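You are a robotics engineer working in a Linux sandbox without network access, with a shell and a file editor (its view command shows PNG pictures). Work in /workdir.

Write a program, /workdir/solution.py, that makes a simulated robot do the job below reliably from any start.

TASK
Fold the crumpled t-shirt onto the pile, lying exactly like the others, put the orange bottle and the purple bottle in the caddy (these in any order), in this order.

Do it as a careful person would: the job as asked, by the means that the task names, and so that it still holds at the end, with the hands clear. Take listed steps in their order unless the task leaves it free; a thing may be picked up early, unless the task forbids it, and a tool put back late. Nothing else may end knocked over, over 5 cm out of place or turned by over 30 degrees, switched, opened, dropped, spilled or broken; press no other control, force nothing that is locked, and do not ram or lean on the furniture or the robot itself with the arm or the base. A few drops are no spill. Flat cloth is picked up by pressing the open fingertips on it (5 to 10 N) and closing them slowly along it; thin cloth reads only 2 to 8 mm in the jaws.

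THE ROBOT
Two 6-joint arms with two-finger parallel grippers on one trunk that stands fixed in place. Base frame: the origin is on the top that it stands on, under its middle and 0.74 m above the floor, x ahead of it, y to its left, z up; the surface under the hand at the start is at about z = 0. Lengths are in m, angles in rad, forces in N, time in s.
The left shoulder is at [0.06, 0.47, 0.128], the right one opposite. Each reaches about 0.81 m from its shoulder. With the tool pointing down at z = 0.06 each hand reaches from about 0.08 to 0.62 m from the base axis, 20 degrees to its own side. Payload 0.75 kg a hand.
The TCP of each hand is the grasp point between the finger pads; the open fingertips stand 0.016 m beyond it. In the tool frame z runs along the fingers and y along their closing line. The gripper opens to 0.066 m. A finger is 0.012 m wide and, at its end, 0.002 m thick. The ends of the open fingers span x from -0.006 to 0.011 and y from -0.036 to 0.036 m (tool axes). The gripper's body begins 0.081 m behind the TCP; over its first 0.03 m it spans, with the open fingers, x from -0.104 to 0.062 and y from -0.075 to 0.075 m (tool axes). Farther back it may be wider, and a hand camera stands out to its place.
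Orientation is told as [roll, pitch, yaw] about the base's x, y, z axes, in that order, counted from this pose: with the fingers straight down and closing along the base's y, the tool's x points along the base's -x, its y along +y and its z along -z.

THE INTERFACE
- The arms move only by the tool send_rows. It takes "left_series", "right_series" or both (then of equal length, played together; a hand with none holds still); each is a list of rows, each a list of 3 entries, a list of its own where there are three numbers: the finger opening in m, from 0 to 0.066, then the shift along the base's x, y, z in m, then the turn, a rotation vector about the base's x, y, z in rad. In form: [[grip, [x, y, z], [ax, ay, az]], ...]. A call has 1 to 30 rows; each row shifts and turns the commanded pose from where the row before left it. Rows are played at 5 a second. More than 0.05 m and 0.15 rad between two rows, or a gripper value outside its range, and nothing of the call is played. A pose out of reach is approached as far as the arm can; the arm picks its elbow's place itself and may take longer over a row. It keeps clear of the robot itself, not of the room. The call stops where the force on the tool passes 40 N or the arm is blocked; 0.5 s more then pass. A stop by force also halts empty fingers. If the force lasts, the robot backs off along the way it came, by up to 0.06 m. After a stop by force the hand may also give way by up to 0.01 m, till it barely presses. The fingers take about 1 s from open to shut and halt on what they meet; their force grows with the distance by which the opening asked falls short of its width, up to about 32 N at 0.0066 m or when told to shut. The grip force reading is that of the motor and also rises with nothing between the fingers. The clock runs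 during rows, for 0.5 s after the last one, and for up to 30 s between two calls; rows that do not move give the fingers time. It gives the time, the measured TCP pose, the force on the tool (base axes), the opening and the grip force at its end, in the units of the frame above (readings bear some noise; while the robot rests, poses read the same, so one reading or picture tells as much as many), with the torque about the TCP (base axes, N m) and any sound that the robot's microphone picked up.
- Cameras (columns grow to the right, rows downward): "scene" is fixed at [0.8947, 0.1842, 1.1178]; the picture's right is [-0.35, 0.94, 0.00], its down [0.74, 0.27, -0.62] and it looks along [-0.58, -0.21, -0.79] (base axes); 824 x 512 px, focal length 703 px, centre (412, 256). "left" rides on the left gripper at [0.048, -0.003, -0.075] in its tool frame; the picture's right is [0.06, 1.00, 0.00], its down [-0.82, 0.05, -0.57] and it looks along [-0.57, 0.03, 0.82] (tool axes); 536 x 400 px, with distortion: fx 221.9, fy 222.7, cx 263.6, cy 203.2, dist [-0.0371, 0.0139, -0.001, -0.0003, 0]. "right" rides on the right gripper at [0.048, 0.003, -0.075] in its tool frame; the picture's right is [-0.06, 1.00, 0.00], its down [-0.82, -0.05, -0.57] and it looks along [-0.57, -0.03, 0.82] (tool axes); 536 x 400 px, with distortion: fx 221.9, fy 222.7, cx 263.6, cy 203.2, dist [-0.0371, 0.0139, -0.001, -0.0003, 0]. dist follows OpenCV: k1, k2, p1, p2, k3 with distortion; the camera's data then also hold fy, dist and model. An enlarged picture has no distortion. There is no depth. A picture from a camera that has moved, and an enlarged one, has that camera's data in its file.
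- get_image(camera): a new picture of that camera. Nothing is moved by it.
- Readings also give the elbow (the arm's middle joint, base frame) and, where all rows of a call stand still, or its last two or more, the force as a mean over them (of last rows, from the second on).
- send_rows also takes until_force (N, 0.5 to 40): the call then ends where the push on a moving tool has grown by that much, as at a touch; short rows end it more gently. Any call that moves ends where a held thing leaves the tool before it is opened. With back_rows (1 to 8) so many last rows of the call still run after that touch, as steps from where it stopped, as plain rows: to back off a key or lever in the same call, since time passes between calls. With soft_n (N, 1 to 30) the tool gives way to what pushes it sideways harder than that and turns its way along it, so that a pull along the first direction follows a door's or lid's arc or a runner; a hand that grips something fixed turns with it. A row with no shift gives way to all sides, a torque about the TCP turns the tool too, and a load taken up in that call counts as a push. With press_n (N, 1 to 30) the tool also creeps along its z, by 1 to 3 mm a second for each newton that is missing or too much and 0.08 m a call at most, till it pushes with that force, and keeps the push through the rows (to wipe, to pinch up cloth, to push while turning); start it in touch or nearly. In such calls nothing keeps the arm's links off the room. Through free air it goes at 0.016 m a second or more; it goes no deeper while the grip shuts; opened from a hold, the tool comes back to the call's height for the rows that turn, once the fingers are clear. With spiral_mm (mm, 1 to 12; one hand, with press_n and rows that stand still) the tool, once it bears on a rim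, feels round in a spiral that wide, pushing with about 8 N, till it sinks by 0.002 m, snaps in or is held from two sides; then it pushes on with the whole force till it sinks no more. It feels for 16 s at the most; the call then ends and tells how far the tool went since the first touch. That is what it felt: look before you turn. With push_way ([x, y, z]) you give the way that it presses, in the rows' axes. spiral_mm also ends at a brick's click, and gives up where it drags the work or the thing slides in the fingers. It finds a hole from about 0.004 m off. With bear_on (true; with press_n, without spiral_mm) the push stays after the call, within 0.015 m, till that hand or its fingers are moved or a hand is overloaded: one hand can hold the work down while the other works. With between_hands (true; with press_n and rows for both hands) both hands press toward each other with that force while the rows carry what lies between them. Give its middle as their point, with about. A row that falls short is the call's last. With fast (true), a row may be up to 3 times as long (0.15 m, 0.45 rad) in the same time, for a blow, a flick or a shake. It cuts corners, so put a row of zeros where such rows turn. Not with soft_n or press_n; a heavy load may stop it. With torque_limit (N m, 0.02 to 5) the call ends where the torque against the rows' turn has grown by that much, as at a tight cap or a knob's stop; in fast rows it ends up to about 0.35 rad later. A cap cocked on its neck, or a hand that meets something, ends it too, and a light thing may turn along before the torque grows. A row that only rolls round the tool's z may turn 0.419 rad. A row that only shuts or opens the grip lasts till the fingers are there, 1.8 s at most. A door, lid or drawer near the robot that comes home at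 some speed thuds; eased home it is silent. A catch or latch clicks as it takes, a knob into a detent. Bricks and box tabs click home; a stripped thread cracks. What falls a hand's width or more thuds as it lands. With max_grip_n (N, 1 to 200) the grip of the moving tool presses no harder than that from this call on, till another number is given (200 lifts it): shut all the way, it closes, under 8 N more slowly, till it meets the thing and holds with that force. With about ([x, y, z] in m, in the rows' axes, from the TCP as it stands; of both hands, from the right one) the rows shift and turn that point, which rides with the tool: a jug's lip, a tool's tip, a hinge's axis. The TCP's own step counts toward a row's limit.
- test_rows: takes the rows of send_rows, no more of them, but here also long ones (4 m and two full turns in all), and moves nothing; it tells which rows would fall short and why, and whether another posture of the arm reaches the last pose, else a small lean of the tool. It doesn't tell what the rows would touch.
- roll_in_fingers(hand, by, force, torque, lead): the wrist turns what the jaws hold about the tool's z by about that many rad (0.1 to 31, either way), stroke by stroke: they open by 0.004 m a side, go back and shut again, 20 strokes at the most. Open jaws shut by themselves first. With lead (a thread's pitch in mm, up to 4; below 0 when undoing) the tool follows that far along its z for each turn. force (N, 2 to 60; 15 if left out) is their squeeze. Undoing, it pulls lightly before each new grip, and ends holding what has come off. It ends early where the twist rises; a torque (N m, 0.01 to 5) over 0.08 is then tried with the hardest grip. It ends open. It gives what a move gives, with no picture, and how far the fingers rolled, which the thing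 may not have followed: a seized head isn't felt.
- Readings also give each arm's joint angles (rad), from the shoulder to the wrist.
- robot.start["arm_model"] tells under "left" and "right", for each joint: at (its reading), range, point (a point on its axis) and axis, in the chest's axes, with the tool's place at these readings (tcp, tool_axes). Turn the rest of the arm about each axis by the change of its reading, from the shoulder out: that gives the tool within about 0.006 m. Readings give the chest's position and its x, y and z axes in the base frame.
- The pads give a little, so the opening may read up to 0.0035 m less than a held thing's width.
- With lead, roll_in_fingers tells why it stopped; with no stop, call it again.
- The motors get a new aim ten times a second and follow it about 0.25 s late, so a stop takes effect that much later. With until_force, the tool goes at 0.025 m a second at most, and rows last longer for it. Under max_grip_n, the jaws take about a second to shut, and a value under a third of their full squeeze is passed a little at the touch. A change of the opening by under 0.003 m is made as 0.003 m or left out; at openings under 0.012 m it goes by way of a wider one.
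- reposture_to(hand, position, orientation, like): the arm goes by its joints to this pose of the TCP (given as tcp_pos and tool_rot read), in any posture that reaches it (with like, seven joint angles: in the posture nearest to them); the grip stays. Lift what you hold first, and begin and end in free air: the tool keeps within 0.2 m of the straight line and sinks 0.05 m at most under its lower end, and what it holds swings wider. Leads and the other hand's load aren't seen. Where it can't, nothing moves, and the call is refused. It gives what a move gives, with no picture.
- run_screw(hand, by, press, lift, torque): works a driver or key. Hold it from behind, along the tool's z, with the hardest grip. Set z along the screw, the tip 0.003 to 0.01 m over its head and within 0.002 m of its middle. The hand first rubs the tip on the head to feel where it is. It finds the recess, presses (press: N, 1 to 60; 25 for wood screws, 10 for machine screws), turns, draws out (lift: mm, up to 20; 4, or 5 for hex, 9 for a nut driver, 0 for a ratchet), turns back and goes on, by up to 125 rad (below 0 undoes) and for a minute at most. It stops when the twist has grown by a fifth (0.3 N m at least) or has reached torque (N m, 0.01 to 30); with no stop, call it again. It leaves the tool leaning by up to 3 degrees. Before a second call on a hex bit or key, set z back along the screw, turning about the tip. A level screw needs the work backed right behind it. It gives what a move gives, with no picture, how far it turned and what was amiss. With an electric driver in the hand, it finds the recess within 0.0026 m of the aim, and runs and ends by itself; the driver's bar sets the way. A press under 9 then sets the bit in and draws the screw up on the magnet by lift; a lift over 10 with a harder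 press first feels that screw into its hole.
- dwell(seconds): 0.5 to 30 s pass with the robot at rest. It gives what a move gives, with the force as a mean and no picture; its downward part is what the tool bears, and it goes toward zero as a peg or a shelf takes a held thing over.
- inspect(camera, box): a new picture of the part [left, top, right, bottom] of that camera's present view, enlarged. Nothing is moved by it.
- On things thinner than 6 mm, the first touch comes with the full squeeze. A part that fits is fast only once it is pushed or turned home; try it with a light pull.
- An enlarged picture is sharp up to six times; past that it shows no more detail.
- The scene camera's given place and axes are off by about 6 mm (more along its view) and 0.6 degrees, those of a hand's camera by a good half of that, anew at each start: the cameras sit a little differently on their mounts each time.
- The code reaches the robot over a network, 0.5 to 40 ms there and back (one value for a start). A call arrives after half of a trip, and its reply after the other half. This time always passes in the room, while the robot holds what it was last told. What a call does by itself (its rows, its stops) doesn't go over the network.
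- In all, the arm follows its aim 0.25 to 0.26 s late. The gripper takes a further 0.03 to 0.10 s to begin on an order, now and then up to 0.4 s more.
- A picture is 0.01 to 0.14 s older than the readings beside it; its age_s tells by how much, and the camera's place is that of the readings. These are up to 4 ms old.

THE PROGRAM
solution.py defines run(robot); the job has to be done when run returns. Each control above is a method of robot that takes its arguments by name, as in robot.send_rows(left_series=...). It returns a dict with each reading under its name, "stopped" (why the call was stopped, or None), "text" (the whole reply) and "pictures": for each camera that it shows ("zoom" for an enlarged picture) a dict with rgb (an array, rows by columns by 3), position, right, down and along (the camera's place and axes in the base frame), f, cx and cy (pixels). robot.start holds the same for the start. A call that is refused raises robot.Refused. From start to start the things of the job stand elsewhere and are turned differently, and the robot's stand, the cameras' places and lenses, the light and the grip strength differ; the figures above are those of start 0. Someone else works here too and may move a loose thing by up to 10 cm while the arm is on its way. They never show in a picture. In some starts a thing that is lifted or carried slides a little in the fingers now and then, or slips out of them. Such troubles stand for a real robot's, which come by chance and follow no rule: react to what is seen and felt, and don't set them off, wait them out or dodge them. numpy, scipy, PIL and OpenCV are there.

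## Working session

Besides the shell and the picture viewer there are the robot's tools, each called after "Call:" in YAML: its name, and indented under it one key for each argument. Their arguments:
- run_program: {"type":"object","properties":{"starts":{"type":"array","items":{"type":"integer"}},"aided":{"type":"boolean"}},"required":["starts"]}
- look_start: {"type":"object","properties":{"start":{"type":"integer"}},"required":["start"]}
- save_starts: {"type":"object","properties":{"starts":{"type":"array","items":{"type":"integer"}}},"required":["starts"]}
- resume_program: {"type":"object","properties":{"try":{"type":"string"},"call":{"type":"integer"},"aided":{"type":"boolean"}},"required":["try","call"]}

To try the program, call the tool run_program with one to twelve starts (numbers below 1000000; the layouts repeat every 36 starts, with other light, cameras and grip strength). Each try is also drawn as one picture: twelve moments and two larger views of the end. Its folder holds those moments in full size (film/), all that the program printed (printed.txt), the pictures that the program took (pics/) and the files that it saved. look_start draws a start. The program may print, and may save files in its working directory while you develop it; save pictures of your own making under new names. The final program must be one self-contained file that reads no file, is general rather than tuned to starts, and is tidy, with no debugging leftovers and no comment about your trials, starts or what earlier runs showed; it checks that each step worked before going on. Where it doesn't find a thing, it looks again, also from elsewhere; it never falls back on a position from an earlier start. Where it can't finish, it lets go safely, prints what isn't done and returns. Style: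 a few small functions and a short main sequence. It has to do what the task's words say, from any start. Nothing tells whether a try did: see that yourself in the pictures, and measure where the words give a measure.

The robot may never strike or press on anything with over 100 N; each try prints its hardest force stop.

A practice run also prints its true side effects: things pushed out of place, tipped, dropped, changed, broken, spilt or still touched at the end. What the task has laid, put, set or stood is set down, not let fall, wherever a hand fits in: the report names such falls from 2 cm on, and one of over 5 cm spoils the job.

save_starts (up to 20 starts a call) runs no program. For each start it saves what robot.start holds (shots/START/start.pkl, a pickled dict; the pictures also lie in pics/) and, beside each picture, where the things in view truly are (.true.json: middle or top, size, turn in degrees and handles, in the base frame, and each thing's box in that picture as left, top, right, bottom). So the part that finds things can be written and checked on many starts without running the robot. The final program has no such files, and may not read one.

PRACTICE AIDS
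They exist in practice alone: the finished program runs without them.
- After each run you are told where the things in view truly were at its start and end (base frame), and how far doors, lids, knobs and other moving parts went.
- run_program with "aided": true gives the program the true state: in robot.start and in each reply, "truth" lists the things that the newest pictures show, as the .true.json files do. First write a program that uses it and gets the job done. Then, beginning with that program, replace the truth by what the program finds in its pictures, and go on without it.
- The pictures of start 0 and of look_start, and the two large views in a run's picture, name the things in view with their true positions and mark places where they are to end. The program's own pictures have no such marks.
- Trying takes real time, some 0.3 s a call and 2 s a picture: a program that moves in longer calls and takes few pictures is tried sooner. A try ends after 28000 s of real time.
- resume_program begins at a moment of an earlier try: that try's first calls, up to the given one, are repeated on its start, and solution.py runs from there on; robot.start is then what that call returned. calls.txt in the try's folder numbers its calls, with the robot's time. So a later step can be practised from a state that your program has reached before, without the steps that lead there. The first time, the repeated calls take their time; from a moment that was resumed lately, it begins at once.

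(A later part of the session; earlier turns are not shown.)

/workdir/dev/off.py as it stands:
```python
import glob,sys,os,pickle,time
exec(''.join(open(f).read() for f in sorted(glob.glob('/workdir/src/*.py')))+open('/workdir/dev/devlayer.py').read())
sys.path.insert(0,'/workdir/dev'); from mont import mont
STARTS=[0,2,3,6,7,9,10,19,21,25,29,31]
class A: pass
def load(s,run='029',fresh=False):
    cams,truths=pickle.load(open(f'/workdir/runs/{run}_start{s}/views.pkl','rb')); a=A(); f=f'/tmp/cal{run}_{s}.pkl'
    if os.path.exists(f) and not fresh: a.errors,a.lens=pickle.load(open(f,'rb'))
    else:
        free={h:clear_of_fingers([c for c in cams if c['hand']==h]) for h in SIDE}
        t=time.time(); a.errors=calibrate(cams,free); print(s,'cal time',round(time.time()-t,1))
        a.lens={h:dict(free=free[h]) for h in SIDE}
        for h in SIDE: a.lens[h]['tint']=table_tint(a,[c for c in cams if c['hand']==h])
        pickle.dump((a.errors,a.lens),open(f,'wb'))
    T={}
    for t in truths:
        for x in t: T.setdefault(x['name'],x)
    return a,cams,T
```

```bash
cd /workdir && cat src/c_finding.py src/d_board.py
```

```text
# ---------------------------------------------------------------- finding things

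BOARD, CADDY = vec(0.26, 0.21), vec(0.13, 0.085)
BOTTLE_RADIUS, BOTTLE_BODY = 0.019, 0.06
STANDING, LYING = [()], [(0,), (45,), (90,), (135,)]
WAYS = direction(np.arange(0, 360, 15)).T
SURVEY = [((0.23, 0.48, 0.33, 0, 0), (0.2, -0.25, 0.33, 0, 0)),
          ((0.36, 0.38, 0.21, -30, 0), (0.36, -0.36, 0.21, 30, 0)),
          ((0.19, 0.31, 0.27, -10, 0), (0.19, 0.08, 0.27, 0, 0)),
          ((0.19, 0.11, 0.27, 0, 0), (0.19, -0.12, 0.27, 10, 0)),
          ((0.31, 0.08, 0.24, 0, 0), (0.42, -0.17, 0.19, 0, 10)),
          ((0.42, 0.31, 0.19, 0, 10), (0.31, 0.06, 0.24, 0, 0)),
          ((0.32, 0.27, 0.29, -90, 13), (0.32, -0.11, 0.29, 90, 13)),
          ((0.17, 0.26, 0.22, -45, 10), (0.2, -0.34, 0.27, 70, 0))]


def look(arms, **views):
    """Takes each named hand to its (x, y, z, heading, lean), and a picture from there."""
    arms.rise(views, 0.15)
    arms.move({hand: (vec(*view[:3]), tool(*view[3:]), OPEN) for hand, view in views.items()},
              dict.fromkeys(views, ()))
    return [snap(arms, hand) for hand in views]


def survey(arms):
    """Looks over the table with both hands and calibrates them on what they saw."""
    arms.rise(SIDE, 0.28)
    cameras = [camera for left, right in SURVEY for camera in look(arms, left=left, right=right)]
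    own = {hand: [camera for camera in cameras if camera["hand"] == hand] for hand in SIDE}
    arms.lens = {hand: {"free": clear_of_fingers(own[hand])} for hand in SIDE}
    arms.errors = calibrate(cameras, {hand: arms.lens[hand]["free"] for hand in SIDE})
    for hand in SIDE:
        arms.lens[hand]["tint"] = table_tint(arms, own[hand])
    return cameras


def shirts_in(arms, cameras):
    """The middles of the crumpled shirt and of the pile, which lies to its left."""
    blue, seen = votes(arms, cameras, 0.02, lambda view: view.cloth() | view.print_on_cloth())
    found = [GRID[blob].mean(0) for blob in blobs(morph((blue > 0.6 * seen) & (blue > 1), cv2.MORPH_OPEN, 5), 0.01)]
    if len(found) < 2:
        raise Failed("the shirt and the pile are not both to be seen")
    return sorted(found[:2], key=lambda middle: middle[1])


def fit_board(arms, cameras, middle):
    """The pose (x, y, bearing of the long side) of the board under the pile, from its edges on the table."""
    edges = []
    for camera in cameras:
        view = Map(arms, [camera], 0.006)
        board = morph(view.board() & near(middle, 0.2) & ~near(SHOULDER["left"], 0.11), cv2.MORPH_OPEN, 2)
        edges.append(GRID[board & morph(view.table() & ~view.board(), cv2.MORPH_DILATE, 3)])
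    edges = np.vstack(edges)
    fits = [least_squares(lambda pose: outside(edges, pose, BOARD - CELL), [*middle[:2], angle],
                          loss="cauchy", f_scale=0.003, x_scale=[1, 1, 500])
            for angle in (-30, -15, 0, 15, 30) if len(edges) > 40]
    best = min(fits, key=lambda fit: fit.cost, default=None)
    return best.x if best and np.median(abs(best.fun)) < 0.003 and np.hypot(*best.x[:2] - middle[:2]) < 0.06 else None


def find_board(arms, guess):
    """The board's pose and two pictures of it from above, taken with the left hand."""
    for height in (0.31, 0.36, 0.33):
        cameras = []
        for aside in (-0.075, 0.075):
            place = guess[:2] + frame(guess[2]) @ vec(-0.12, aside)
            cameras += look(arms, left=(max(place[0], 0.17), place[1], height, guess[2], 0))
        blue, seen = votes(arms, cameras, 0.05, lambda view: view.cloth() | view.print_on_cloth())
        middles = [GRID[blob].mean(0) for blob in blobs((blue > 0) & (blue == seen), 0.015)]
        for middle in sorted(middles, key=lambda middle: np.hypot(*middle - guess[:2])):
            pose = fit_board(arms, cameras, middle)
            if pose is not None and np.hypot(*pose[:2] - guess[:2]) < 0.05:
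                return pose, cameras
            if pose is not None:
                guess = pose
                break
    raise Failed("the pile's board is not to be seen")


def extent(arms, cameras, board, z):
    """The lowest and highest (along, across), in the board's axes, of the blue cloth at height z over it."""
    blue, seen = votes(arms, cameras, z, lambda view: view.cloth() | view.print_on_cloth())
    found = blobs(morph((blue > 0) & (blue == seen), cv2.MORPH_CLOSE, 7) & (outside(GRID, board, BOARD) < 0.06), 0.01)
    if not found:
        raise Failed("no shirt is to be seen on the board")
    cells = (GRID[binary_fill_holes(found[0])] - board[:2]) @ frame(board[2])
    return np.percentile(cells, [0.7, 99.3], axis=0) + [[-0.003], [0.003]]


def fit_caddy(arms, cameras):
    """The pose of the caddy: where white walls lie just inside its rim's outline and none just outside."""
    white, seen = votes(arms, cameras, 0.04, Map.white)
    score = np.where(seen > 0, white / np.maximum(seen, 1), 0).astype(np.float32)
    offsets, fits = GRID[:101, :101] - GRID[50, 50], []
    for angle in np.arange(-90, 90, 3.0):
        gap = outside(offsets, vec(0, 0, angle), CADDY)
        walls, around = (gap > -0.01) & (gap <= 0), (gap > 0) & (gap < 0.01)
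        match = cv2.filter2D(score, -1, walls / walls.sum() - around / around.sum(), borderType=cv2.BORDER_CONSTANT)
        match[GRID[..., 1] > 0.05] = 0
        fits.append((match.max(), *GRID[np.unravel_index(match.argmax(), match.shape)], angle))
    best = max(fits)
    return vec(*best[1:]) if best[0] > 0.35 else None


def spot_bottle(arms, cameras, colour):
    """Roughly where the bottle of this colour stands: where most of the pictures show its colour."""
    painted, seen = votes(arms, cameras, 0.045, getattr(Map, colour))
    share = cv2.GaussianBlur(painted / (seen + 1.0), (0, 0), 0.012 / CELL) * (GRID[..., 0] < 0.58)
    return GRID[np.unravel_index(share.argmax(), share.shape)] if share.max() > 0.1 else None


def painted_part(pose):
    """Points round both ends of a bottle's coloured body; pose is (x, y), or (x, y, bearing) if it lies."""
    body = np.array([at(BOTTLE_RADIUS * way, z) for way in WAYS for z in (-BOTTLE_BODY / 2, BOTTLE_BODY / 2)])
    return at(pose, BOTTLE_BODY / 2) + body if len(pose) == 2 else at(pose, BOTTLE_RADIUS) + body @ tilt(90, pose[2]).T


def fit_bottle(arms, cameras, colour, starts):
    """The pose, of the kinds in `starts`, in which a bottle has the coloured outline that the pictures show."""
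    eyes, reaches = [], []
    for camera in cameras:
        view = Map(arms, [camera], 0)
        found = blobs(morph(getattr(view, colour)() & view.seen, cv2.MORPH_CLOSE, 15) & (GRID[..., 0] < 0.6), 0.0004)
        if not found:
            return None
        middle = GRID[found[0]].mean(0)
        eyes.append(true_pose(camera, arms.errors[camera["hand"]])[0])
        reaches.append((GRID[found[0]] @ WAYS.T).max(0) + CELL / 2)

    def gaps(pose):
        points = painted_part(pose)
        shadows = [eye[:2] + (points - eye)[:, :2] * eye[2] / (eye[2] - points[:, 2:]) for eye in eyes]
        return np.ravel([(shadow @ WAYS.T).max(0) for shadow in shadows]) - np.ravel(reaches)

    fits = [least_squares(gaps, [*middle, *start], loss="soft_l1", f_scale=0.001, x_scale="jac") for start in starts]
    return min(fits, key=lambda fit: fit.cost).x


def cap_bearing(arms, cameras, pose):
    """Which way a lying bottle's white cap points."""
    white, _ = votes(arms, cameras, 0.025, Map.white)
    return max(pose[2], pose[2] + 180, key=lambda way: white[near(pose[:2] + 0.05 * direction(way), 0.008)].sum())


def bare_table(arms, cameras):
    """How far each cell is from anything that is not bare table top."""
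    table, _ = votes(arms, cameras, 0, Map.table)
    return cv2.distanceTransform(morph(table > 0, cv2.MORPH_CLOSE, 7).astype(np.uint8), cv2.DIST_L2, 5) * CELL


def table_end(room):
    """The x at which the table top ends in front of the robot."""
    return np.median(((room > 0.012) * GRID[..., 0]).max(0)[abs(GRID[0, :, 1] - 0.04) < 0.15]) + 0.012


def shirt_outline(arms, middle, asides=(0.24, 0.16), z=0.005):
    """The outline of the loose shirt, seen by both hands from its two sides."""
    for height in (0.29, 0.35):
        cameras = [camera for aside in asides for camera in
                   look(arms, **{hand: (max(middle[0], 0.2), middle[1] + side * aside, height, -90 * side, 13)
                                 for hand, side in SIDE.items()})]
        view = Map(arms, cameras, z)
        found = [shirt for shirt in garments(view) if abs(GRID[shirt][:, 1].mean() - middle[1]) < 0.15]
        if found:
            return outline(found[0])
    raise Failed("the shirt is not to be seen")


# ---------------------------------------------------------------- sliding the pile

GYRATION = 0.13
ARM_FOOT = SHOULDER["left"][:2] + [direction(angle) * 0.105 / direction((angle + 22.5) % 45 - 22.5)[0]
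                                   for angle in np.arange(-90, 90, 4.5)]


def pushed(board, push, part=1.0):
    """The board's pose after this part of a push: (metres to its left, degrees that it turns on the way)."""
    length, turned = push * part
    return board + (*length * direction(board[2] + turned / 2 + 90), turned)


def best_push(board, cost):
    """The push that ends at the least cost without grazing the foot of the left arm."""
    def grazing(push):
        gaps = [outside(ARM_FOOT, pushed(board, push, part), BOARD).min() for part in np.linspace(0, 1, 9)]
        return max(0, min(0.027, gaps[0]) - min(gaps))

    pushes = [vec(length, turned) for length in np.arange(-0.3425, 0.345, 0.005) for turned in range(-40, 41, 4)
              if abs(turned) < 190 * abs(length)]
    return min(pushes, key=lambda push: cost(pushed(board, push)) + 2 * grazing(push) + 0.0003 * abs(push[1]))


def push_board(arms, board, push):
    """Slides the board with both open fingertips against one of its long sides; gives its new pose and pictures."""
    side = 90 * np.sign(push[0])
    offset = -GYRATION ** 2 * np.radians(push[1]) / abs(push[0])

    def stop(part, gap, z):
        *centre, angle = pushed(board, push, part)
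        place = centre + frame(angle + side) @ vec(-BOARD[1] / 2 - gap, offset)
        return {"left": (at(place, z), tool(angle - 90, 22, angle + side), OPEN)}

    arms.move(stop(0, 0.045, 0.16), stop(0, 0.025, 0.06), stop(0, 0.025, 0.015))
    arms.move(stop(0, 0.025, 0.003), {"left": ()}, step=0.008, press_n=4)
    arms.move(*[stop(part, -0.002, arms.tip("left")[2]) for part in np.linspace(0, 1, 7)], step=0.014, press_n=4)
    arms.move(stop(1, 0.025, 0.025), stop(1, 0.05, 0.17))
    log("push", board, push, pushed(board, push))
    return find_board(arms, pushed(board, push))


def fetch_pile(arms, board, edge):
    """Slides the board up to the folded shirt with this outline, where the right hand too reaches over the pile."""
    def reach(pose):
        return np.hypot(*pose[:2] + frame(pose[2]) @ vec(0.11, -0.075) - SHOULDER["right"][:2])

    def cost(pose):
        crowding = max(0, 0.016 - outside(edge[::5], pose, BOARD).min()) + max(0, 0.278 - pose[0])
        crowding += max(0, 0.15 - np.hypot(*pose[:2] + frame(pose[2]) @ vec(-0.12, 0.08) - SHOULDER["left"][:2]))
        return reach(pose) + 5 * crowding + 0.002 * max(0, abs(pose[2]) - 12)

    for _ in range(3):
        board, cameras = push_board(arms, board, best_push(board, cost))
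        if reach(board) < 0.8:
            return board, cameras
    raise Failed("the pile does not slide within reach of both hands")


def return_pile(arms, board, home):
    """Slides the board back to where it was."""
    def cost(pose):
        return np.hypot(*pose[:2] - home[:2]) + 0.001 * abs(pose[2] - home[2])

    for _ in range(3):
        board, _ = push_board(arms, board, best_push(board, cost))
        log("back", board, home)
        if np.hypot(*board[:2] - home[:2]) < 0.036 and abs(board[2] - home[2]) < 20:
            return
    raise Failed("the pile is not back in its place")
```

```bash
cd /workdir && cat src/e_bottles.py src/g_job.py
```

```text
# ---------------------------------------------------------------- the bottles

COLOURS = ("orange", "purple")
OVERVIEW = [(0.22, -0.22, 0.33, 0, 0), (0.3, -0.38, 0.3, 20, 0), (0.2, -0.36, 0.28, 70, 0), (0.28, 0.0, 0.31, 0, 0)]
CLEARING = vec(0.32, -0.02, -30)


def overview(arms):
    return [camera for view in OVERVIEW for camera in look(arms, right=view)]


def rim(caddy):
    return GRID[abs(outside(GRID, caddy, CADDY)) < CELL / 2]


def wrist_heading(line):
    """Of the two headings along a line, the one that suits the right wrist."""
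    return (line + 55) % 180 - 55


def clear_heading(place, others):
    """The heading at which the open fingers stay farthest from the other things."""
    def clearance(heading):
        fingers = place[:2] + np.outer([-0.045, 0.045], direction(heading + 90))
        return min(0.07, np.linalg.norm(fingers[:, None] - others, axis=2).min()) - abs(heading - 25) / 5000
    return max(range(-50, 110, 10), key=clearance)


def find_caddy(arms, guess):
    """The caddy's pose, from two pictures taken over it."""
    for _ in range(4):
        cameras = overview(arms) if guess is None else [
            camera for heading in (5, 75)
            for camera in look(arms, right=(*guess[:2] - 0.045 * direction(heading), 0.22, heading, 0))]
        pose = fit_caddy(arms, cameras)
        if pose is not None and guess is not None and np.hypot(*pose[:2] - guess[:2]) < 0.04:
            return pose
        guess = pose
    raise Failed("the caddy is not to be seen")


def find_bottle(arms, colour, guess, heading):
    """The bottle's pose, (x, y) or (x, y, bearing of its cap), seen from behind and then from right above it."""
    for _ in range(6):
        guess = spot_bottle(arms, overview(arms), colour) if guess is None else guess[:2]
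        if guess is None:
            break
        cameras = (look(arms, right=(*guess - 0.06 * direction(heading), 0.16, heading, 0))
                   + look(arms, right=(*guess, 0.135, heading, 0)))
        pose = fit_bottle(arms, cameras, colour, STANDING + LYING)
        log("bottle", colour, guess, pose)
        if pose is not None and np.hypot(*pose[:2] - guess) < 0.018:
            if len(pose) == 3:
                return vec(*pose[:2], cap_bearing(arms, cameras, pose))
            return fit_bottle(arms, cameras[1:], colour, STANDING)
        guess = pose
    raise Failed(f"the {colour} bottle is not to be seen")


def grip_bottle(arms, tip, axes):
    """Comes along the fingers' direction, and shuts them with their tips at `tip`."""
    arms.move({"right": (tip - 0.085 * axes[:, 2], axes, OPEN)})
    arms.move({"right": (tip,)}, step=0.025)
    arms.move({"right": (tip,)}, {"right": (None, None, 0)})
    if abs(arms.width("right") - 2 * BOTTLE_RADIUS) > 0.007:
        raise Failed("the bottle is not in the fingers")


def set_bottle_down(arms, tip):
    """Lowers the bottle till it rests, with the fingertips at about `tip`, and lets go."""
    arms.move({"right": (tip + 0.006 * UP,)}, step=0.02)
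    arms.move({"right": (tip,)}, *[{"right": ()}] * 3, step=0.006, press_n=3, push_way=[0, 0, -1])
    arms.move({"right": (None, None, 0.056)})
    arms.move({"right": (arms.tip("right") - 0.11 * arms.aim["right"][:, 2],)}, step=0.03)


def way_round(start, goal, other):
    """Points 2 cm apart from start to goal that keep clear of the other bottle."""
    away = np.linspace(start[:2], goal[:2], 400) - other[:2]
    way = other[:2] + unit(away) * np.maximum(np.linalg.norm(away, axis=1, keepdims=True), 0.057)
    gone = np.linalg.norm(np.diff(way, axis=0), axis=1).cumsum()
    return np.vstack([way[np.searchsorted(gone, np.arange(0.02, gone[-1], 0.02))], goal[:2]])


def carry_bottle(arms, pose, headings, goal, other, caddy):
    """Picks the bottle up and takes it, no higher than need be, over `goal`; gives the fingertips' place to set it down."""
    def hold(place):
        return at(place, (0.036 if len(pose) == 2 else 0.007) + 0.006 * (outside(place[:2], caddy, CADDY) < 0))

    grip_bottle(arms, hold(pose), tool(headings[0]))
    way = way_round(pose, goal, other)
    height = hold(goal)[2] + (0.06 if outside(way, caddy, CADDY).min() < 0.06 else 0.025)
    arms.move({"right": (at(pose, height),)}, *[{"right": (at(place, height), tool(heading))} for place, heading
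                                                in zip(way, np.linspace(*headings, len(way) + 1)[1:])], step=0.03)
    arms.move({"right": (at(goal, height),)}, {"right": ()})
    return hold(goal)


def stand_up(arms, pose):
    """Grips a lying bottle slantwise from its cap's side and turns it upright."""
    middle = pose[:2] + 0.012 * direction(pose[2])
    lying = tool(wrist_heading(pose[2]), 40, pose[2] + 180)
    upright = tilt(90, pose[2]) @ lying
    grip_bottle(arms, at(middle, BOTTLE_RADIUS) + 0.009 * lying[:, 2], lying)
    arms.move({"right": (at(middle, 0.045),)}, {"right": (at(middle, 0.07), upright)}, step=0.025)
    set_bottle_down(arms, at(middle, 0.042) + 0.009 * upright[:, 2])


def parking_spot(room, place, other, caddy, limit):
    """A free place near the bottle's own, to the right of y = limit."""
    clear = np.minimum(room, np.minimum(outside(GRID, caddy, CADDY), np.linalg.norm(GRID - other[:2], axis=2) - 0.03))
    merit = np.minimum(clear, 0.07) - 0.05 * np.linalg.norm(GRID - place[:2], axis=2)
    merit[(GRID[..., 1] > limit - 0.02) | (GRID[..., 0] < 0.24)] = -1
    return GRID[np.unravel_index(merit.argmax(), merit.shape)]


def caddy_is_below(arms, caddy):
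    """Whether the right hand sees the caddy, and no table, where the caddy should be."""
    view = Map(arms, [snap(arms, "right")], 0.04)
    inside = (outside(GRID, caddy, CADDY) < -0.004) & view.seen
    log("below", (view.table() & inside).sum(), (view.white() & inside).sum())
    return (view.table() & inside).sum() < 0.08 * (view.white() & inside).sum()


def park_bottle(arms, scene, colour, limit):
    """Stands a bottle aside, to the right of y = limit, if it is in the way of the shirt."""
    other, = (pose for name, pose in scene.bottles.items() if name != colour)
    obstacles = np.vstack([rim(scene.caddy), other[:2]])
    for _ in range(6):
        heading = clear_heading(scene.bottles[colour], obstacles)
        pose = scene.bottles[colour] = find_bottle(arms, colour, scene.bottles[colour], heading)
        if pose[1] < limit:
            return
        spot = parking_spot(scene.room, pose, other, scene.caddy, limit)
        headings = (heading, clear_heading(spot, obstacles)) if len(pose) == 2 else (wrist_heading(pose[2]), 0)
        with arms.trying():
            set_bottle_down(arms, carry_bottle(arms, pose, headings, spot, other, scene.caddy))
        scene.bottles[colour] = arms.tip("right")[:2]
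    raise Failed(f"the {colour} bottle can't be stood aside")


def stow_bottle(arms, scene, colour):
    """Stands a bottle in the end of the caddy that is farther from the other bottle."""
    other, = (pose for name, pose in scene.bottles.items() if name != colour)
    for _ in range(9):
        caddy = scene.caddy = find_caddy(arms, scene.caddy)
        along = wrist_heading(caddy[2])
        slot = caddy[:2] - 0.029 * direction(along) * np.sign((other[:2] - caddy[:2]) @ direction(along))
        guess = scene.bottles[colour]
        heading = along if outside(guess[:2], caddy, CADDY) < 0 else clear_heading(guess, np.vstack([rim(caddy), other[:2]]))
        pose = scene.bottles[colour] = find_bottle(arms, colour, guess, heading)
        leaves_room = abs((pose[:2] - caddy[:2]) @ direction(along)) > 0.018 or outside(other[:2], caddy, CADDY) < 0
        if len(pose) == 2 and outside(pose, caddy, CADDY) < -0.012 and leaves_room:
            return
        with arms.trying():
            if len(pose) == 2:
                tip = carry_bottle(arms, pose, (heading, along), slot, other, caddy)
                if not caddy_is_below(arms, caddy):
                    tip = at(CLEARING, 0.036)
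                    arms.move({"right": (at(arms.tip("right"), 0.145),)}, {"right": (at(tip, 0.145),)})
                set_bottle_down(arms, tip)
            elif np.hypot(*pose[:2] - CLEARING[:2]) > 0.04 or abs(direction(pose[2] - CLEARING[2])[1]) > 0.4:
                set_bottle_down(arms, carry_bottle(arms, pose, (wrist_heading(pose[2]), CLEARING[2]), CLEARING, other, caddy))
            else:
                stand_up(arms, pose)
        scene.bottles[colour] = arms.tip("right")[:2]
    raise Failed(f"the {colour} bottle does not get into the caddy")


# ---------------------------------------------------------------- the job

PILE_TOP = 0.05


class Scene:
    """Where the things are; `lane` is the y of the line along which the shirt is folded."""

    def __init__(self, arms):
        cameras = survey(arms)
        self.heap, self.pile = shirts_in(arms, cameras)
        self.room = bare_table(arms, cameras)
        self.brink = table_end(self.room)
        self.caddy = fit_caddy(arms, cameras)
        if self.caddy is None:
            self.caddy = find_caddy(arms, None)
        self.bottles = {colour: spot_bottle(arms, cameras, colour) for colour in COLOURS}
        for colour in COLOURS:
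            if self.bottles[colour] is None:
                self.bottles[colour] = find_bottle(arms, colour, None, 0)
        x, y = rim(self.caddy).T
        self.lane = max(0.03, (y + np.where(x < 0.32, 0.175, 0.21)).max())


def fold_shirt(arms, scene):
    """Folds the crumpled shirt on the table; gives its outline and its length."""
    for colour in sorted(COLOURS, key=lambda colour: scene.bottles[colour][1]):
        if scene.bottles[colour][1] > scene.lane - 0.33:
            park_bottle(arms, scene, colour, scene.lane - 0.33)
    spread_by_cuffs(arms, scene.heap, max(scene.lane, rim(scene.caddy)[:, 1].max() + 0.22))
    edge = lay_face_down(arms, scene.lane, scene.brink)
    edge, axes = fold_sides(arms, edge, scene.lane, scene.brink)
    collar = collar_of(edge, scene.brink)
    edge = halve(arms, edge, collar, axes)
    return edge, collar[0] - np.percentile(edge[:, 0], 10)


def shirt_onto_pile(arms, scene):
    """Folds the shirt and lays it on the pile, which is slid within reach of both hands for that, and back."""
    edge, length = fold_shirt(arms, scene)
    arms.rest("right")
    home, _ = find_board(arms, vec(*scene.pile, 0))
    board, cameras = fetch_pile(arms, home, edge)
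    box = extent(arms, cameras, board, 0.04)
    log("> lay", length, board, box.ravel())
    with arms.trying():
        lay_on_pile(arms, edge, length, board + (*frame(board[2]) @ box.mean(0), 0), PILE_TOP)
    arms.rest("right")
    board, cameras = find_board(arms, board)
    laid(arms, cameras, board)
    return_pile(arms, board, home)


def do(arms, what, step, *arguments):
    """Runs one part of the job; where it can't be finished, lets go and says so."""
    try:
        return step(arms, *arguments)
    except (Failed, arms.robot.Refused) as trouble:
        print(f"Not done: {what}: {trouble}")
        arms.let_go()


def run(robot):
    arms = Arms(robot)
    scene = do(arms, "finding the things, and so the whole job", Scene)
    if scene:
        do(arms, "folding the shirt onto the pile", shirt_onto_pile, scene)
        do(arms, "taking the left hand away", Arms.rest, "left")
        for colour in sorted(COLOURS, key=lambda colour: np.hypot(*scene.bottles[colour][:2] - scene.caddy[:2])):
            do(arms, f"putting the {colour} bottle in the caddy", stow_bottle, scene, colour)
        do(arms, "taking the right hand away", Arms.rest, "right")
```

```bash
cd /workdir && cat src/f_shirt.py
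```

```text
# ---------------------------------------------------------------- the shirt

LENGTH, HEM, WIDTH = 0.43, 0.295, 0.184
PAUSE = dict.fromkeys(SIDE, ())


def holding(arms, hands=SIDE):
    if any(arms.width(hand) < EMPTY for hand in hands):
        raise Failed("the cloth is not in the fingers")


def pinch(arms, grips, opening, z=0.003):
    """Presses the open fingertips on the cloth and closes them along it; grips: hand -> (place, axes)."""
    def stop(height):
        return {hand: (at(place, z + height), axes @ turn(twist * UP), opening) for hand, (place, axes) in grips.items()}

    for twist, force, height in ((0, 7, 0.14), (0.3, 8, 0.05), (-0.3, 9, 0.05)):
        still = dict.fromkeys(grips, ())
        arms.move(stop(height), stop(0.05), stop(0.012))
        arms.move(stop(0.001), step=0.008)
        arms.move(still, still, still, dict.fromkeys(grips, (None, None, 0)), press_n=force, push_way=[0, 0, -1])
        arms.aim.update({hand: axes for hand, (_, axes) in grips.items()})
        grips = {hand: grips[hand] for hand in grips if arms.width(hand) < EMPTY}
        if not grips:
            return
        arms.rise(grips, z + 0.04)
    raise Failed("the cloth can't be pinched up")


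def unroll(arms, ends, toward, stroke):
    """Lets go at `ends`: the leading finger lifts away and the other strokes the pinched edge out flat."""
    ahead = at(direction(toward), 0)
    axes = {hand: tilt(22, toward) @ arms.aim[hand] for hand in ends}

    def stop(along, rise):
        return {hand: (ends[hand] + ahead * (0.02 + along) + UP * (0.011 + rise), axes[hand], 0.06) for hand in ends}

    arms.move({hand: (ends[hand],) for hand in ends}, dict.fromkeys(ends, (None, None, 0.016)))
    arms.move(stop(0, 0), stop(stroke, 0.002), step=0.01)
    arms.move(stop(stroke + 0.01, 0.1))


def fold_over(arms, ends, rise):
    """Carries what the hands hold in an arc to `ends` and lets go."""
    starts = {hand: arms.tip(hand) for hand in ends}
    arms.move(*[{hand: (starts[hand] + (ends[hand] + 0.012 * UP - starts[hand]) * (1 - np.cos(angle)) / 2
                        + UP * np.sin(angle) * rise,) for hand in ends}
                for angle in np.radians([25, 50, 75, 90, 90, 110, 135, 160, 180])], step=0.025)
    holding(arms, ends)
    unroll(arms, ends, bearing(sum(ends[hand] - starts[hand] for hand in ends)), 0.04)


def abreast(lane, half, *places):
    """Stops for both hands, `half` to either side of y = lane, at these (x, z)."""
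    return [{hand: (vec(x, lane + side * half, z),) for hand, side in SIDE.items()} for x, z in places]


def spread_by_cuffs(arms, heap, lane):
    """Lifts the heap by its two farthest tips, the cuffs, and draws the body out flat, hem to the robot."""
    edge = shirt_outline(arms, heap, [0.19])
    spans = np.linalg.norm(edge[:, None] - edge, axis=2)
    right, left = sorted(edge[list(np.unravel_index(spans.argmax(), spans.shape))], key=lambda tip: tip[1])
    angle = bearing(left - right)
    left, right = left + frame(angle) @ vec(-0.026, 0.022), right + frame(angle) @ vec(0.019, 0.006)
    headings = {"left": angle - 180, "right": bearing(right - SHOULDER["right"][:2])}
    pinch(arms, {"left": (left, tool(headings["left"])), "right": (right, tool(headings["right"]))}, 0.032)

    def stop(part, half, z):
        middle = (left + right) / 2 * (1 - part) + vec(0.24, lane) * part
        return {hand: (at(middle + side * half * direction(angle + (90 - angle) * part), z),
                       tool(headings[hand] + (90 - angle) * part)) for hand, side in SIDE.items()}

    arms.move(stop(0, 0.11, 0.07), stop(0.5, 0.175, 0.2), stop(1, 0.21, 0.34), stop(1, 0.22, 0.38), step=0.035)
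    holding(arms)
    arms.move(*abreast(lane, 0.21, (0.08, 0.33)), PAUSE, step=0.03)
    arms.move(*abreast(lane, 0.21, (0.12, 0.27), (0.22, 0.18), (0.35, 0.07), (0.44, 0.015)), step=0.025)
    holding(arms)
    arms.move(dict.fromkeys(SIDE, (None, None, 0.036)))


def hem_corners(edge):
    hem = edge[edge[:, 0] < edge[:, 0].min() + 0.07]
    return {hand: hem[(hem @ direction(135 * side)).argmax()] for hand, side in SIDE.items()}


def collar_of(edge, brink):
    """The middle between the collar's two tips, which bound the outline unless they hang over the table's end."""
    over = edge[edge[:, 0] > brink + 0.004, 1]
    if len(over) and np.ptp(over) > 0.15:
        return vec(np.percentile(edge[:, 0], 5) + LENGTH, (over.min() + over.max()) / 2)
    hull = cv2.convexHull(edge.astype(np.float32))[:, 0]
    sides = np.roll(hull, -1, 0) - hull
    facing = unit(sides)[:, 1] - (np.hypot(*sides.T) < 0.06)
    return (hull + sides / 2)[facing.argmax()]


def hang_by_hem(arms, corners, lane):
    """Lifts the shirt by the corners of its hem and lays it down at full length."""
    if not 0.24 < np.hypot(*corners["left"] - corners["right"]) < 0.34:
        raise Failed("the hem does not lie open")
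    pinch(arms, {hand: (corners[hand] + vec(0.013, -0.006 * side), tool()) for hand, side in SIDE.items()}, 0.04)
    x, half = arms.tip("left")[0], HEM / 2 - 0.01
    arms.move(*abreast(lane, half, (x + 0.02, 0.08), (x + 0.11, 0.22), (0.39, 0.33), (0.46, 0.44)), step=0.04)
    holding(arms)
    arms.move(*abreast(lane, half, (0.56, 0.44), (0.615, 0.39)), PAUSE, PAUSE, PAUSE,
              *abreast(lane, half, (0.54, 0.3), (0.41, 0.18), (0.28, 0.07), (0.2, 0.03), (0.115, 0.02)), step=0.03)
    holding(arms)
    arms.move(*abreast(lane, half, (0.11, 0.008)), dict.fromkeys(SIDE, (None, None, 0.04)))


def lay_face_down(arms, lane, brink):
    """Hangs the shirt by its hem till it lies straight and at full length; gives its outline."""
    for attempt in range(6):
        edge = shirt_outline(arms, vec(0.31, lane))
        corners, collar = hem_corners(edge), collar_of(edge, brink)
        side = min(np.hypot(*collar - corner) for corner in corners.values())
        hem = np.hypot(*corners["left"] - corners["right"])
        log("flat?", corners, collar, np.round(side, 3), round(hem, 3))
        if max(np.hypot(LENGTH, HEM / 2) - side, HEM - hem) < 0.01 + 0.005 * attempt and edge[:, 0].min() < 0.12:
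            return edge
        with arms.trying():
            hang_by_hem(arms, corners, lane)
    raise Failed("the shirt does not lie flat")


def fold_in(arms, edge, collar, axes, level, slack, inset, spare, rise, z):
    """Folds in the sides that are too wide at this level below the collar; tells whether there were any."""
    along, across = ((edge - collar) @ axes).T
    level = max(-level, np.percentile(along, 3) + 0.035)
    out = {hand: (side * across[abs(along - level) < 0.008]).max() - inset for hand, side in SIDE.items()}
    wide = [hand for hand in SIDE if out[hand] + inset > WIDTH / 2 + slack]
    log("fold", collar, bearing(axes[:, 0]), level, out, wide)
    if wide:
        with arms.trying():
            pinch(arms, {hand: (collar + axes @ vec(level, SIDE[hand] * out[hand]), tool(bearing(axes[:, 0])))
                         for hand in wide}, 0.036)
            for layer, hand in enumerate(wide):
                end = collar + axes @ vec(level, SIDE[hand] * (WIDTH + spare - out[hand]))
                fold_over(arms, {hand: at(end, z + 0.004 * layer)}, rise)
                arms.move({hand: (vec(0.3, collar[1] + SIDE[hand] * 0.23, 0.18),)})
    return bool(wide)


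def fold_sides(arms, edge, lane, brink):
    """Folds the sleeves in, then the corners of the hem if they did not follow; gives the strip's outline and axes."""
    foot = sum(hem_corners(edge).values()) / 2
    sleeves = dict(level=0.125, inset=0.012, spare=0.028, rise=0.09, z=0.021)
    hem = dict(level=LENGTH, inset=0.006, spare=0.012, rise=0.05, z=0.013)
    for part, slack in ((sleeves, 0.04), (sleeves, 0.04), (hem, 0.011), (hem, 0.02)):
        collar = collar_of(edge, brink)
        axes = frame(bearing(collar - foot))
        if fold_in(arms, edge, collar, axes, slack=slack, **part):
            edge = shirt_outline(arms, vec(0.31, lane))
    if np.ptp(edge @ axes[:, 1]) > WIDTH + 0.06:
        raise Failed("the sides do not stay folded in")
    return edge, axes


def near_corners(edge, inset, least_half):
    """Two places just inside the end of the shirt that is nearest to the robot, `inset` from its sides."""
    end = edge[edge[:, 0] < np.percentile(edge[:, 0], 5) + 0.035]
    middle, half = (end[:, 1].max() + end[:, 1].min()) / 2, max(np.ptp(end[:, 1]) / 2 - inset, least_half)
    lines = {hand: middle + side * half for hand, side in SIDE.items()}
    return {hand: vec(end[abs(end[:, 1] - y) < 0.012, 0].min() + 0.012, y) for hand, y in lines.items()}, half


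def halve(arms, edge, collar, axes):
    """Folds the hem over towards the shoulders; gives the outline of the folded shirt."""
    for _ in range(3):
        corners, half = near_corners(edge, 0.016, 0.064)
        grips = {hand: np.maximum(corner, (0.11, -1)) for hand, corner in corners.items()}
        with arms.trying():
            pinch(arms, {hand: (grips[hand], tool(-90 * side, 25)) for hand, side in SIDE.items()}, 0.04, 0.007)
            fold_over(arms, {hand: at(collar + axes @ vec(corners[hand][0] - grips[hand][0] - 0.088, side * half), 0.024)
                             for hand, side in SIDE.items()}, 0.16)
        edge = shirt_outline(arms, vec(0.36, collar[1]), z=0.012)
        if collar[0] - edge[:, 0].min() < LENGTH / 2 + 0.05:
            return edge
    raise Failed("the shirt does not stay folded in half")


def lay_on_pile(arms, edge, length, pile, top):
    """Lifts the folded shirt by the corners of its fold and lays it on the pile, collar first and face up."""
    grips, half = near_corners(edge, 0.02, 0.064)
    pinch(arms, {hand: (grips[hand], tool(-90 * side, 24)) for hand, side in SIDE.items()}, 0.045, 0.009)
    arms.move(*[{hand: (at(grips[hand] + vec(ahead, 0), z),) for hand in SIDE}
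                for ahead, z in ((0.015, 0.07), (0.06, 0.17), (0.1, 0.25), (0.1, top + 0.28))], step=0.03)
    holding(arms)

    def stop(along, up):
        return {hand: (at(pile[:2] + frame(pile[2]) @ vec(along, side * half), top + up), tool(pile[2] - 90 * side, 24))
                for hand, side in SIDE.items()}

    end = length / 2 - 0.035
    arms.move(stop(-0.122, 0.265), PAUSE, PAUSE, step=0.03)
    holding(arms)
    arms.move(stop(-0.122, 0.23), *[stop(end - back, up) for back, up in ((0.18, 0.205), (0.125, 0.15), (0.065, 0.095))],
              step=0.025)
    arms.move(stop(end - 0.022, 0.048), stop(end, 0.028), step=0.02)
    unroll(arms, {hand: place for hand, (place, _) in stop(end, 0.028).items()}, pile[2], 0.03)
```

```bash
cd /workdir && cat dev/hooks.py dev/full.py dev/devlayer.py dev/off2.py; ls runs | tail -14; ls runs/040_start6 | head -50
```

```text
_so=shirt_outline
def shirt_outline(arms,*a,**k):
    global _gm
    e=_so(arms,*a,**k); spy=arms.robot; v=_gm
    m=np.zeros(GRID.shape[:2],np.uint8); cv2.fillPoly(m,[np.round((e-GRID[0,0])/CELL).astype(np.int32)[:,::-1]],1)
    dbg(f'top{spy.n:03d}.png',v.rgb,[m],[collar_of(e,spy.mem["scene"].brink if "scene" in spy.mem else 1)],box=(0.04,0.58,-0.24,0.36)); t=spy.thing(); np.save(f'edge{spy.n:03d}.npy',e)
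    if t: log('   truth',t['own_corners'],'neck',t['neck'],'top',t['top_z'],'corners',t['corners'])
    return e
_g=garments
def garments(v):
    global _gm
    _gm=v; return _g(v)
def judge(spy):
    """truth: package corners in the frame of the pile's top shirt"""
    t=spy.thing(); p=[x for x in spy.truth or () if x['name']=='folded t-shirt']
    if t and p:
        p=max(p,key=lambda x:x['centre'][2]); F=frame(p['yaw']%180-90); c=np.array(p['centre'][:2])
        f=lambda q:np.round((np.array(q)[...,:2]-c)@F*1000).astype(int).tolist()
        print('> true corners',sorted(f(t['corners'])),'neck',f(t['neck']),'top',t['top_z'],'open',t['lies_open'])

def laid(arms,cams,board):
    spy=arms.robot; log('> laid',extent(arms,cams,board,0.07).ravel()); judge(spy); pickle.dump((cams,board),open('laid.pkl','wb'))
    dbg(f'top{spy.n:03d}.png',Map(arms,cams,0.07).rgb,box=(board[0]-0.18,board[0]+0.18,board[1]-0.2,board[1]+0.2),k=3)
_sv=survey
def survey(arms):
    cams=_sv(arms); pickle.dump((cams,[arms.robot.truth]+[arms.robot.start.get('truth')]),open('views.pkl','wb')); return cams
_si=Scene.__init__
def _init(self,arms):
    _si(self,arms); import types; arms.robot.mem['scene']=types.SimpleNamespace(); arms.robot.mem['scene'].__dict__.update(self.__dict__); del arms.robot.mem['scene'].room
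    log('>',{k:v for k,v in self.__dict__.items() if k!='room'})
Scene.__init__=_init
_run=run; _ai=Arms.__init__
def _ainit(self,robot): _ai(self,robot); robot.arms=self
Arms.__init__=_ainit
def run(robot): _run(Spy(robot))
import os, pickle, time
np.set_printoptions(precision=3, suppress=True, linewidth=170)
class Spy:
    """dev: logs every call and dumps the state for resuming"""
    def __init__(s,robot,n=0): s.r=robot; s.start=robot.start; s.Refused=robot.Refused; s.n=n; s.t0=time.time(); s.arms=None; s.truth=robot.start.get('truth'); s.tag=''; s.mem={}
    def __getattr__(s,name):
        def call(**kw):
            r=getattr(s.r,name)(**kw); s.n+=1
            if 'truth' in r: s.truth=r['truth']
            a=s.arms
            if a and name in('send_rows','dwell'):
                a.reply=r; import sys; f=sys._getframe(2); o=f"[{s.n}] {f.f_back.f_code.co_name}.{f.f_code.co_name}:{f.f_lineno} t={r['time_s']} w={time.time()-s.t0:.0f}"
                for h in SIDE:
                    if h+'_series' in kw or name=='dwell': o+=f" | {h[0]} {np.round(a.tip(h)*1000).astype(int)} F{np.round(r[h+'_ft_force']).astype(int)} g{r[h+'_gripper_width']}"
                ex={k:v for k,v in r.items() if not(k.startswith(('left_','right_','chest')) or 'joints allow' in k or k in('text','pictures','truth','time_s')) and v is not None}
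                log(o,ex or "")
            s.dump(); return r
        return call
    def dump(s):
        if s.arms:
            os.makedirs('st',exist_ok=True); d={k:v for k,v in s.arms.__dict__.items() if k!='robot'}; d['reply']={k:v for k,v in d['reply'].items() if k!='pictures'}
            pickle.dump((d,s.mem),open(f'st/{s.n}.pkl','wb'))
    def thing(s,name='painting t-shirt'): return next((t for t in s.truth or () if t['name']==name),None)
    def shot(s,box=(230,200,600,500)):
        s.inspect(camera='scene',box=list(box)); t=s.thing()
        if t: log('   truth own',t['own_corners'],'neck',t['neck'],'top',t['top_z'],'corners',t['corners'])
def begin(robot,run=None,n=0):
    spy=Spy(robot,n); a=Arms(spy); spy.arms=a
    if run:
        d=pickle.load(open(f'/workdir/runs/{run}/st/{n}.pkl','rb'))
        a.__dict__.update(d[0]); spy.mem=d[1]; a.reply=robot.start if 'left_tcp_pos' in robot.start else a.reply
    return spy,a
def save(path,rgb): cv2.imwrite(path,np.ascontiguousarray(rgb[...,::-1]) if rgb.ndim==3 else rgb)
def grid(im,x0,y0,res,step=0.1):
    im=im.copy(); H,W=im.shape[:2]
    for x in np.arange(np.ceil(x0/step-1e-6)*step,x0+H*res,step):
        r=int(round((x-x0)/res)); im[min(r,H-1),::4]=(255,255,0); cv2.putText(im,f'{x:.2f}',(0,r-2),0,0.4,(255,255,0),1)
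    for y in np.arange(np.ceil(y0/step-1e-6)*step,y0+W*res,step):
        c=int(round((y-y0)/res)); im[::4,min(c,W-1)]=(255,255,0); cv2.putText(im,f'{y:.2f}',(c+2,10),0,0.4,(255,255,0),1)
    return im
def dbg(name,rgb,masks=(),pts=(),box=(0.02,0.62,-0.26,0.38),k=2):
    x0,y0=GRID[0,0]; i0,i1=[int(round((x-x0)/CELL)) for x in box[:2]]; j0,j1=[int(round((y-y0)/CELL)) for y in box[2:]]
    im=cv2.resize(np.ascontiguousarray(rgb[i0:i1,j0:j1]).astype(np.uint8),None,fx=k,fy=k,interpolation=cv2.INTER_CUBIC)
    px=lambda p:(int(round((p[1]-box[2])/CELL*k+(k-1)/2)),int(round((p[0]-box[0])/CELL*k+(k-1)/2)))
    im=grid(im,box[0],box[2],CELL/k,0.05 if k>1 else 0.1)
    for m in masks:
        if m.any():
            for p in outline(m)[::2]: cv2.circle(im,px(p),0,(255,0,255))
    for p in pts: cv2.circle(im,px(p),3,(255,0,0),-1)
    if name: save(name,im)
    return im
def log(*a):
    with open('log.txt','a') as f: print(*a,file=f)
_print=print
def print(*a,**k):
    _print(*a,**k)
    if 'file' not in k: log(*a)
exec(open('/workdir/dev/off.py').read())
import json
def shots(run,s):
    d=f'/workdir/runs/{run}_start{s}/'; calls=[l.split() for l in open(d+'calls.txt')]; imgs=[int(c[0]) for c in calls if c[-1]=='get_image']
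    files=sorted(glob.glob(d+'pics/*_right.png')+glob.glob(d+'pics/*_left.png'))[-len(imgs):]
    def get(n):
        st,mem=pickle.load(open(d+f'st/{n}.pkl','rb')); a=Arms.__new__(Arms); a.__dict__.update(st)
        f=files[imgs.index(n)]; cam=json.load(open(f[:-3]+'json')); cam={k:np.array(v) if isinstance(v,list) else v for k,v in cam.items()}; h='left' if 'left' in f else 'right'
        cam.update(rgb=cv2.imread(f)[...,::-1].copy(),hand=h,pose=a.reading(h)); return a,cam,mem
    return d,imgs,get
038_start1
039_start10
040_start0
040_start10
040_start12
040_start17
040_start2
040_start20
040_start23
040_start25
040_start31
040_start33
040_start4
040_start6
calls.txt
edge046.npy
edge060.npy
edge074.npy
edge093.npy
edge112.npy
edge126.npy
film
film.png
laid.pkl
log.txt
pics
printed.txt
solution.py
st
top046.png
top060.png
top074.png
top093.png
top112.png
top126.png
top155.png
views.pkl
```

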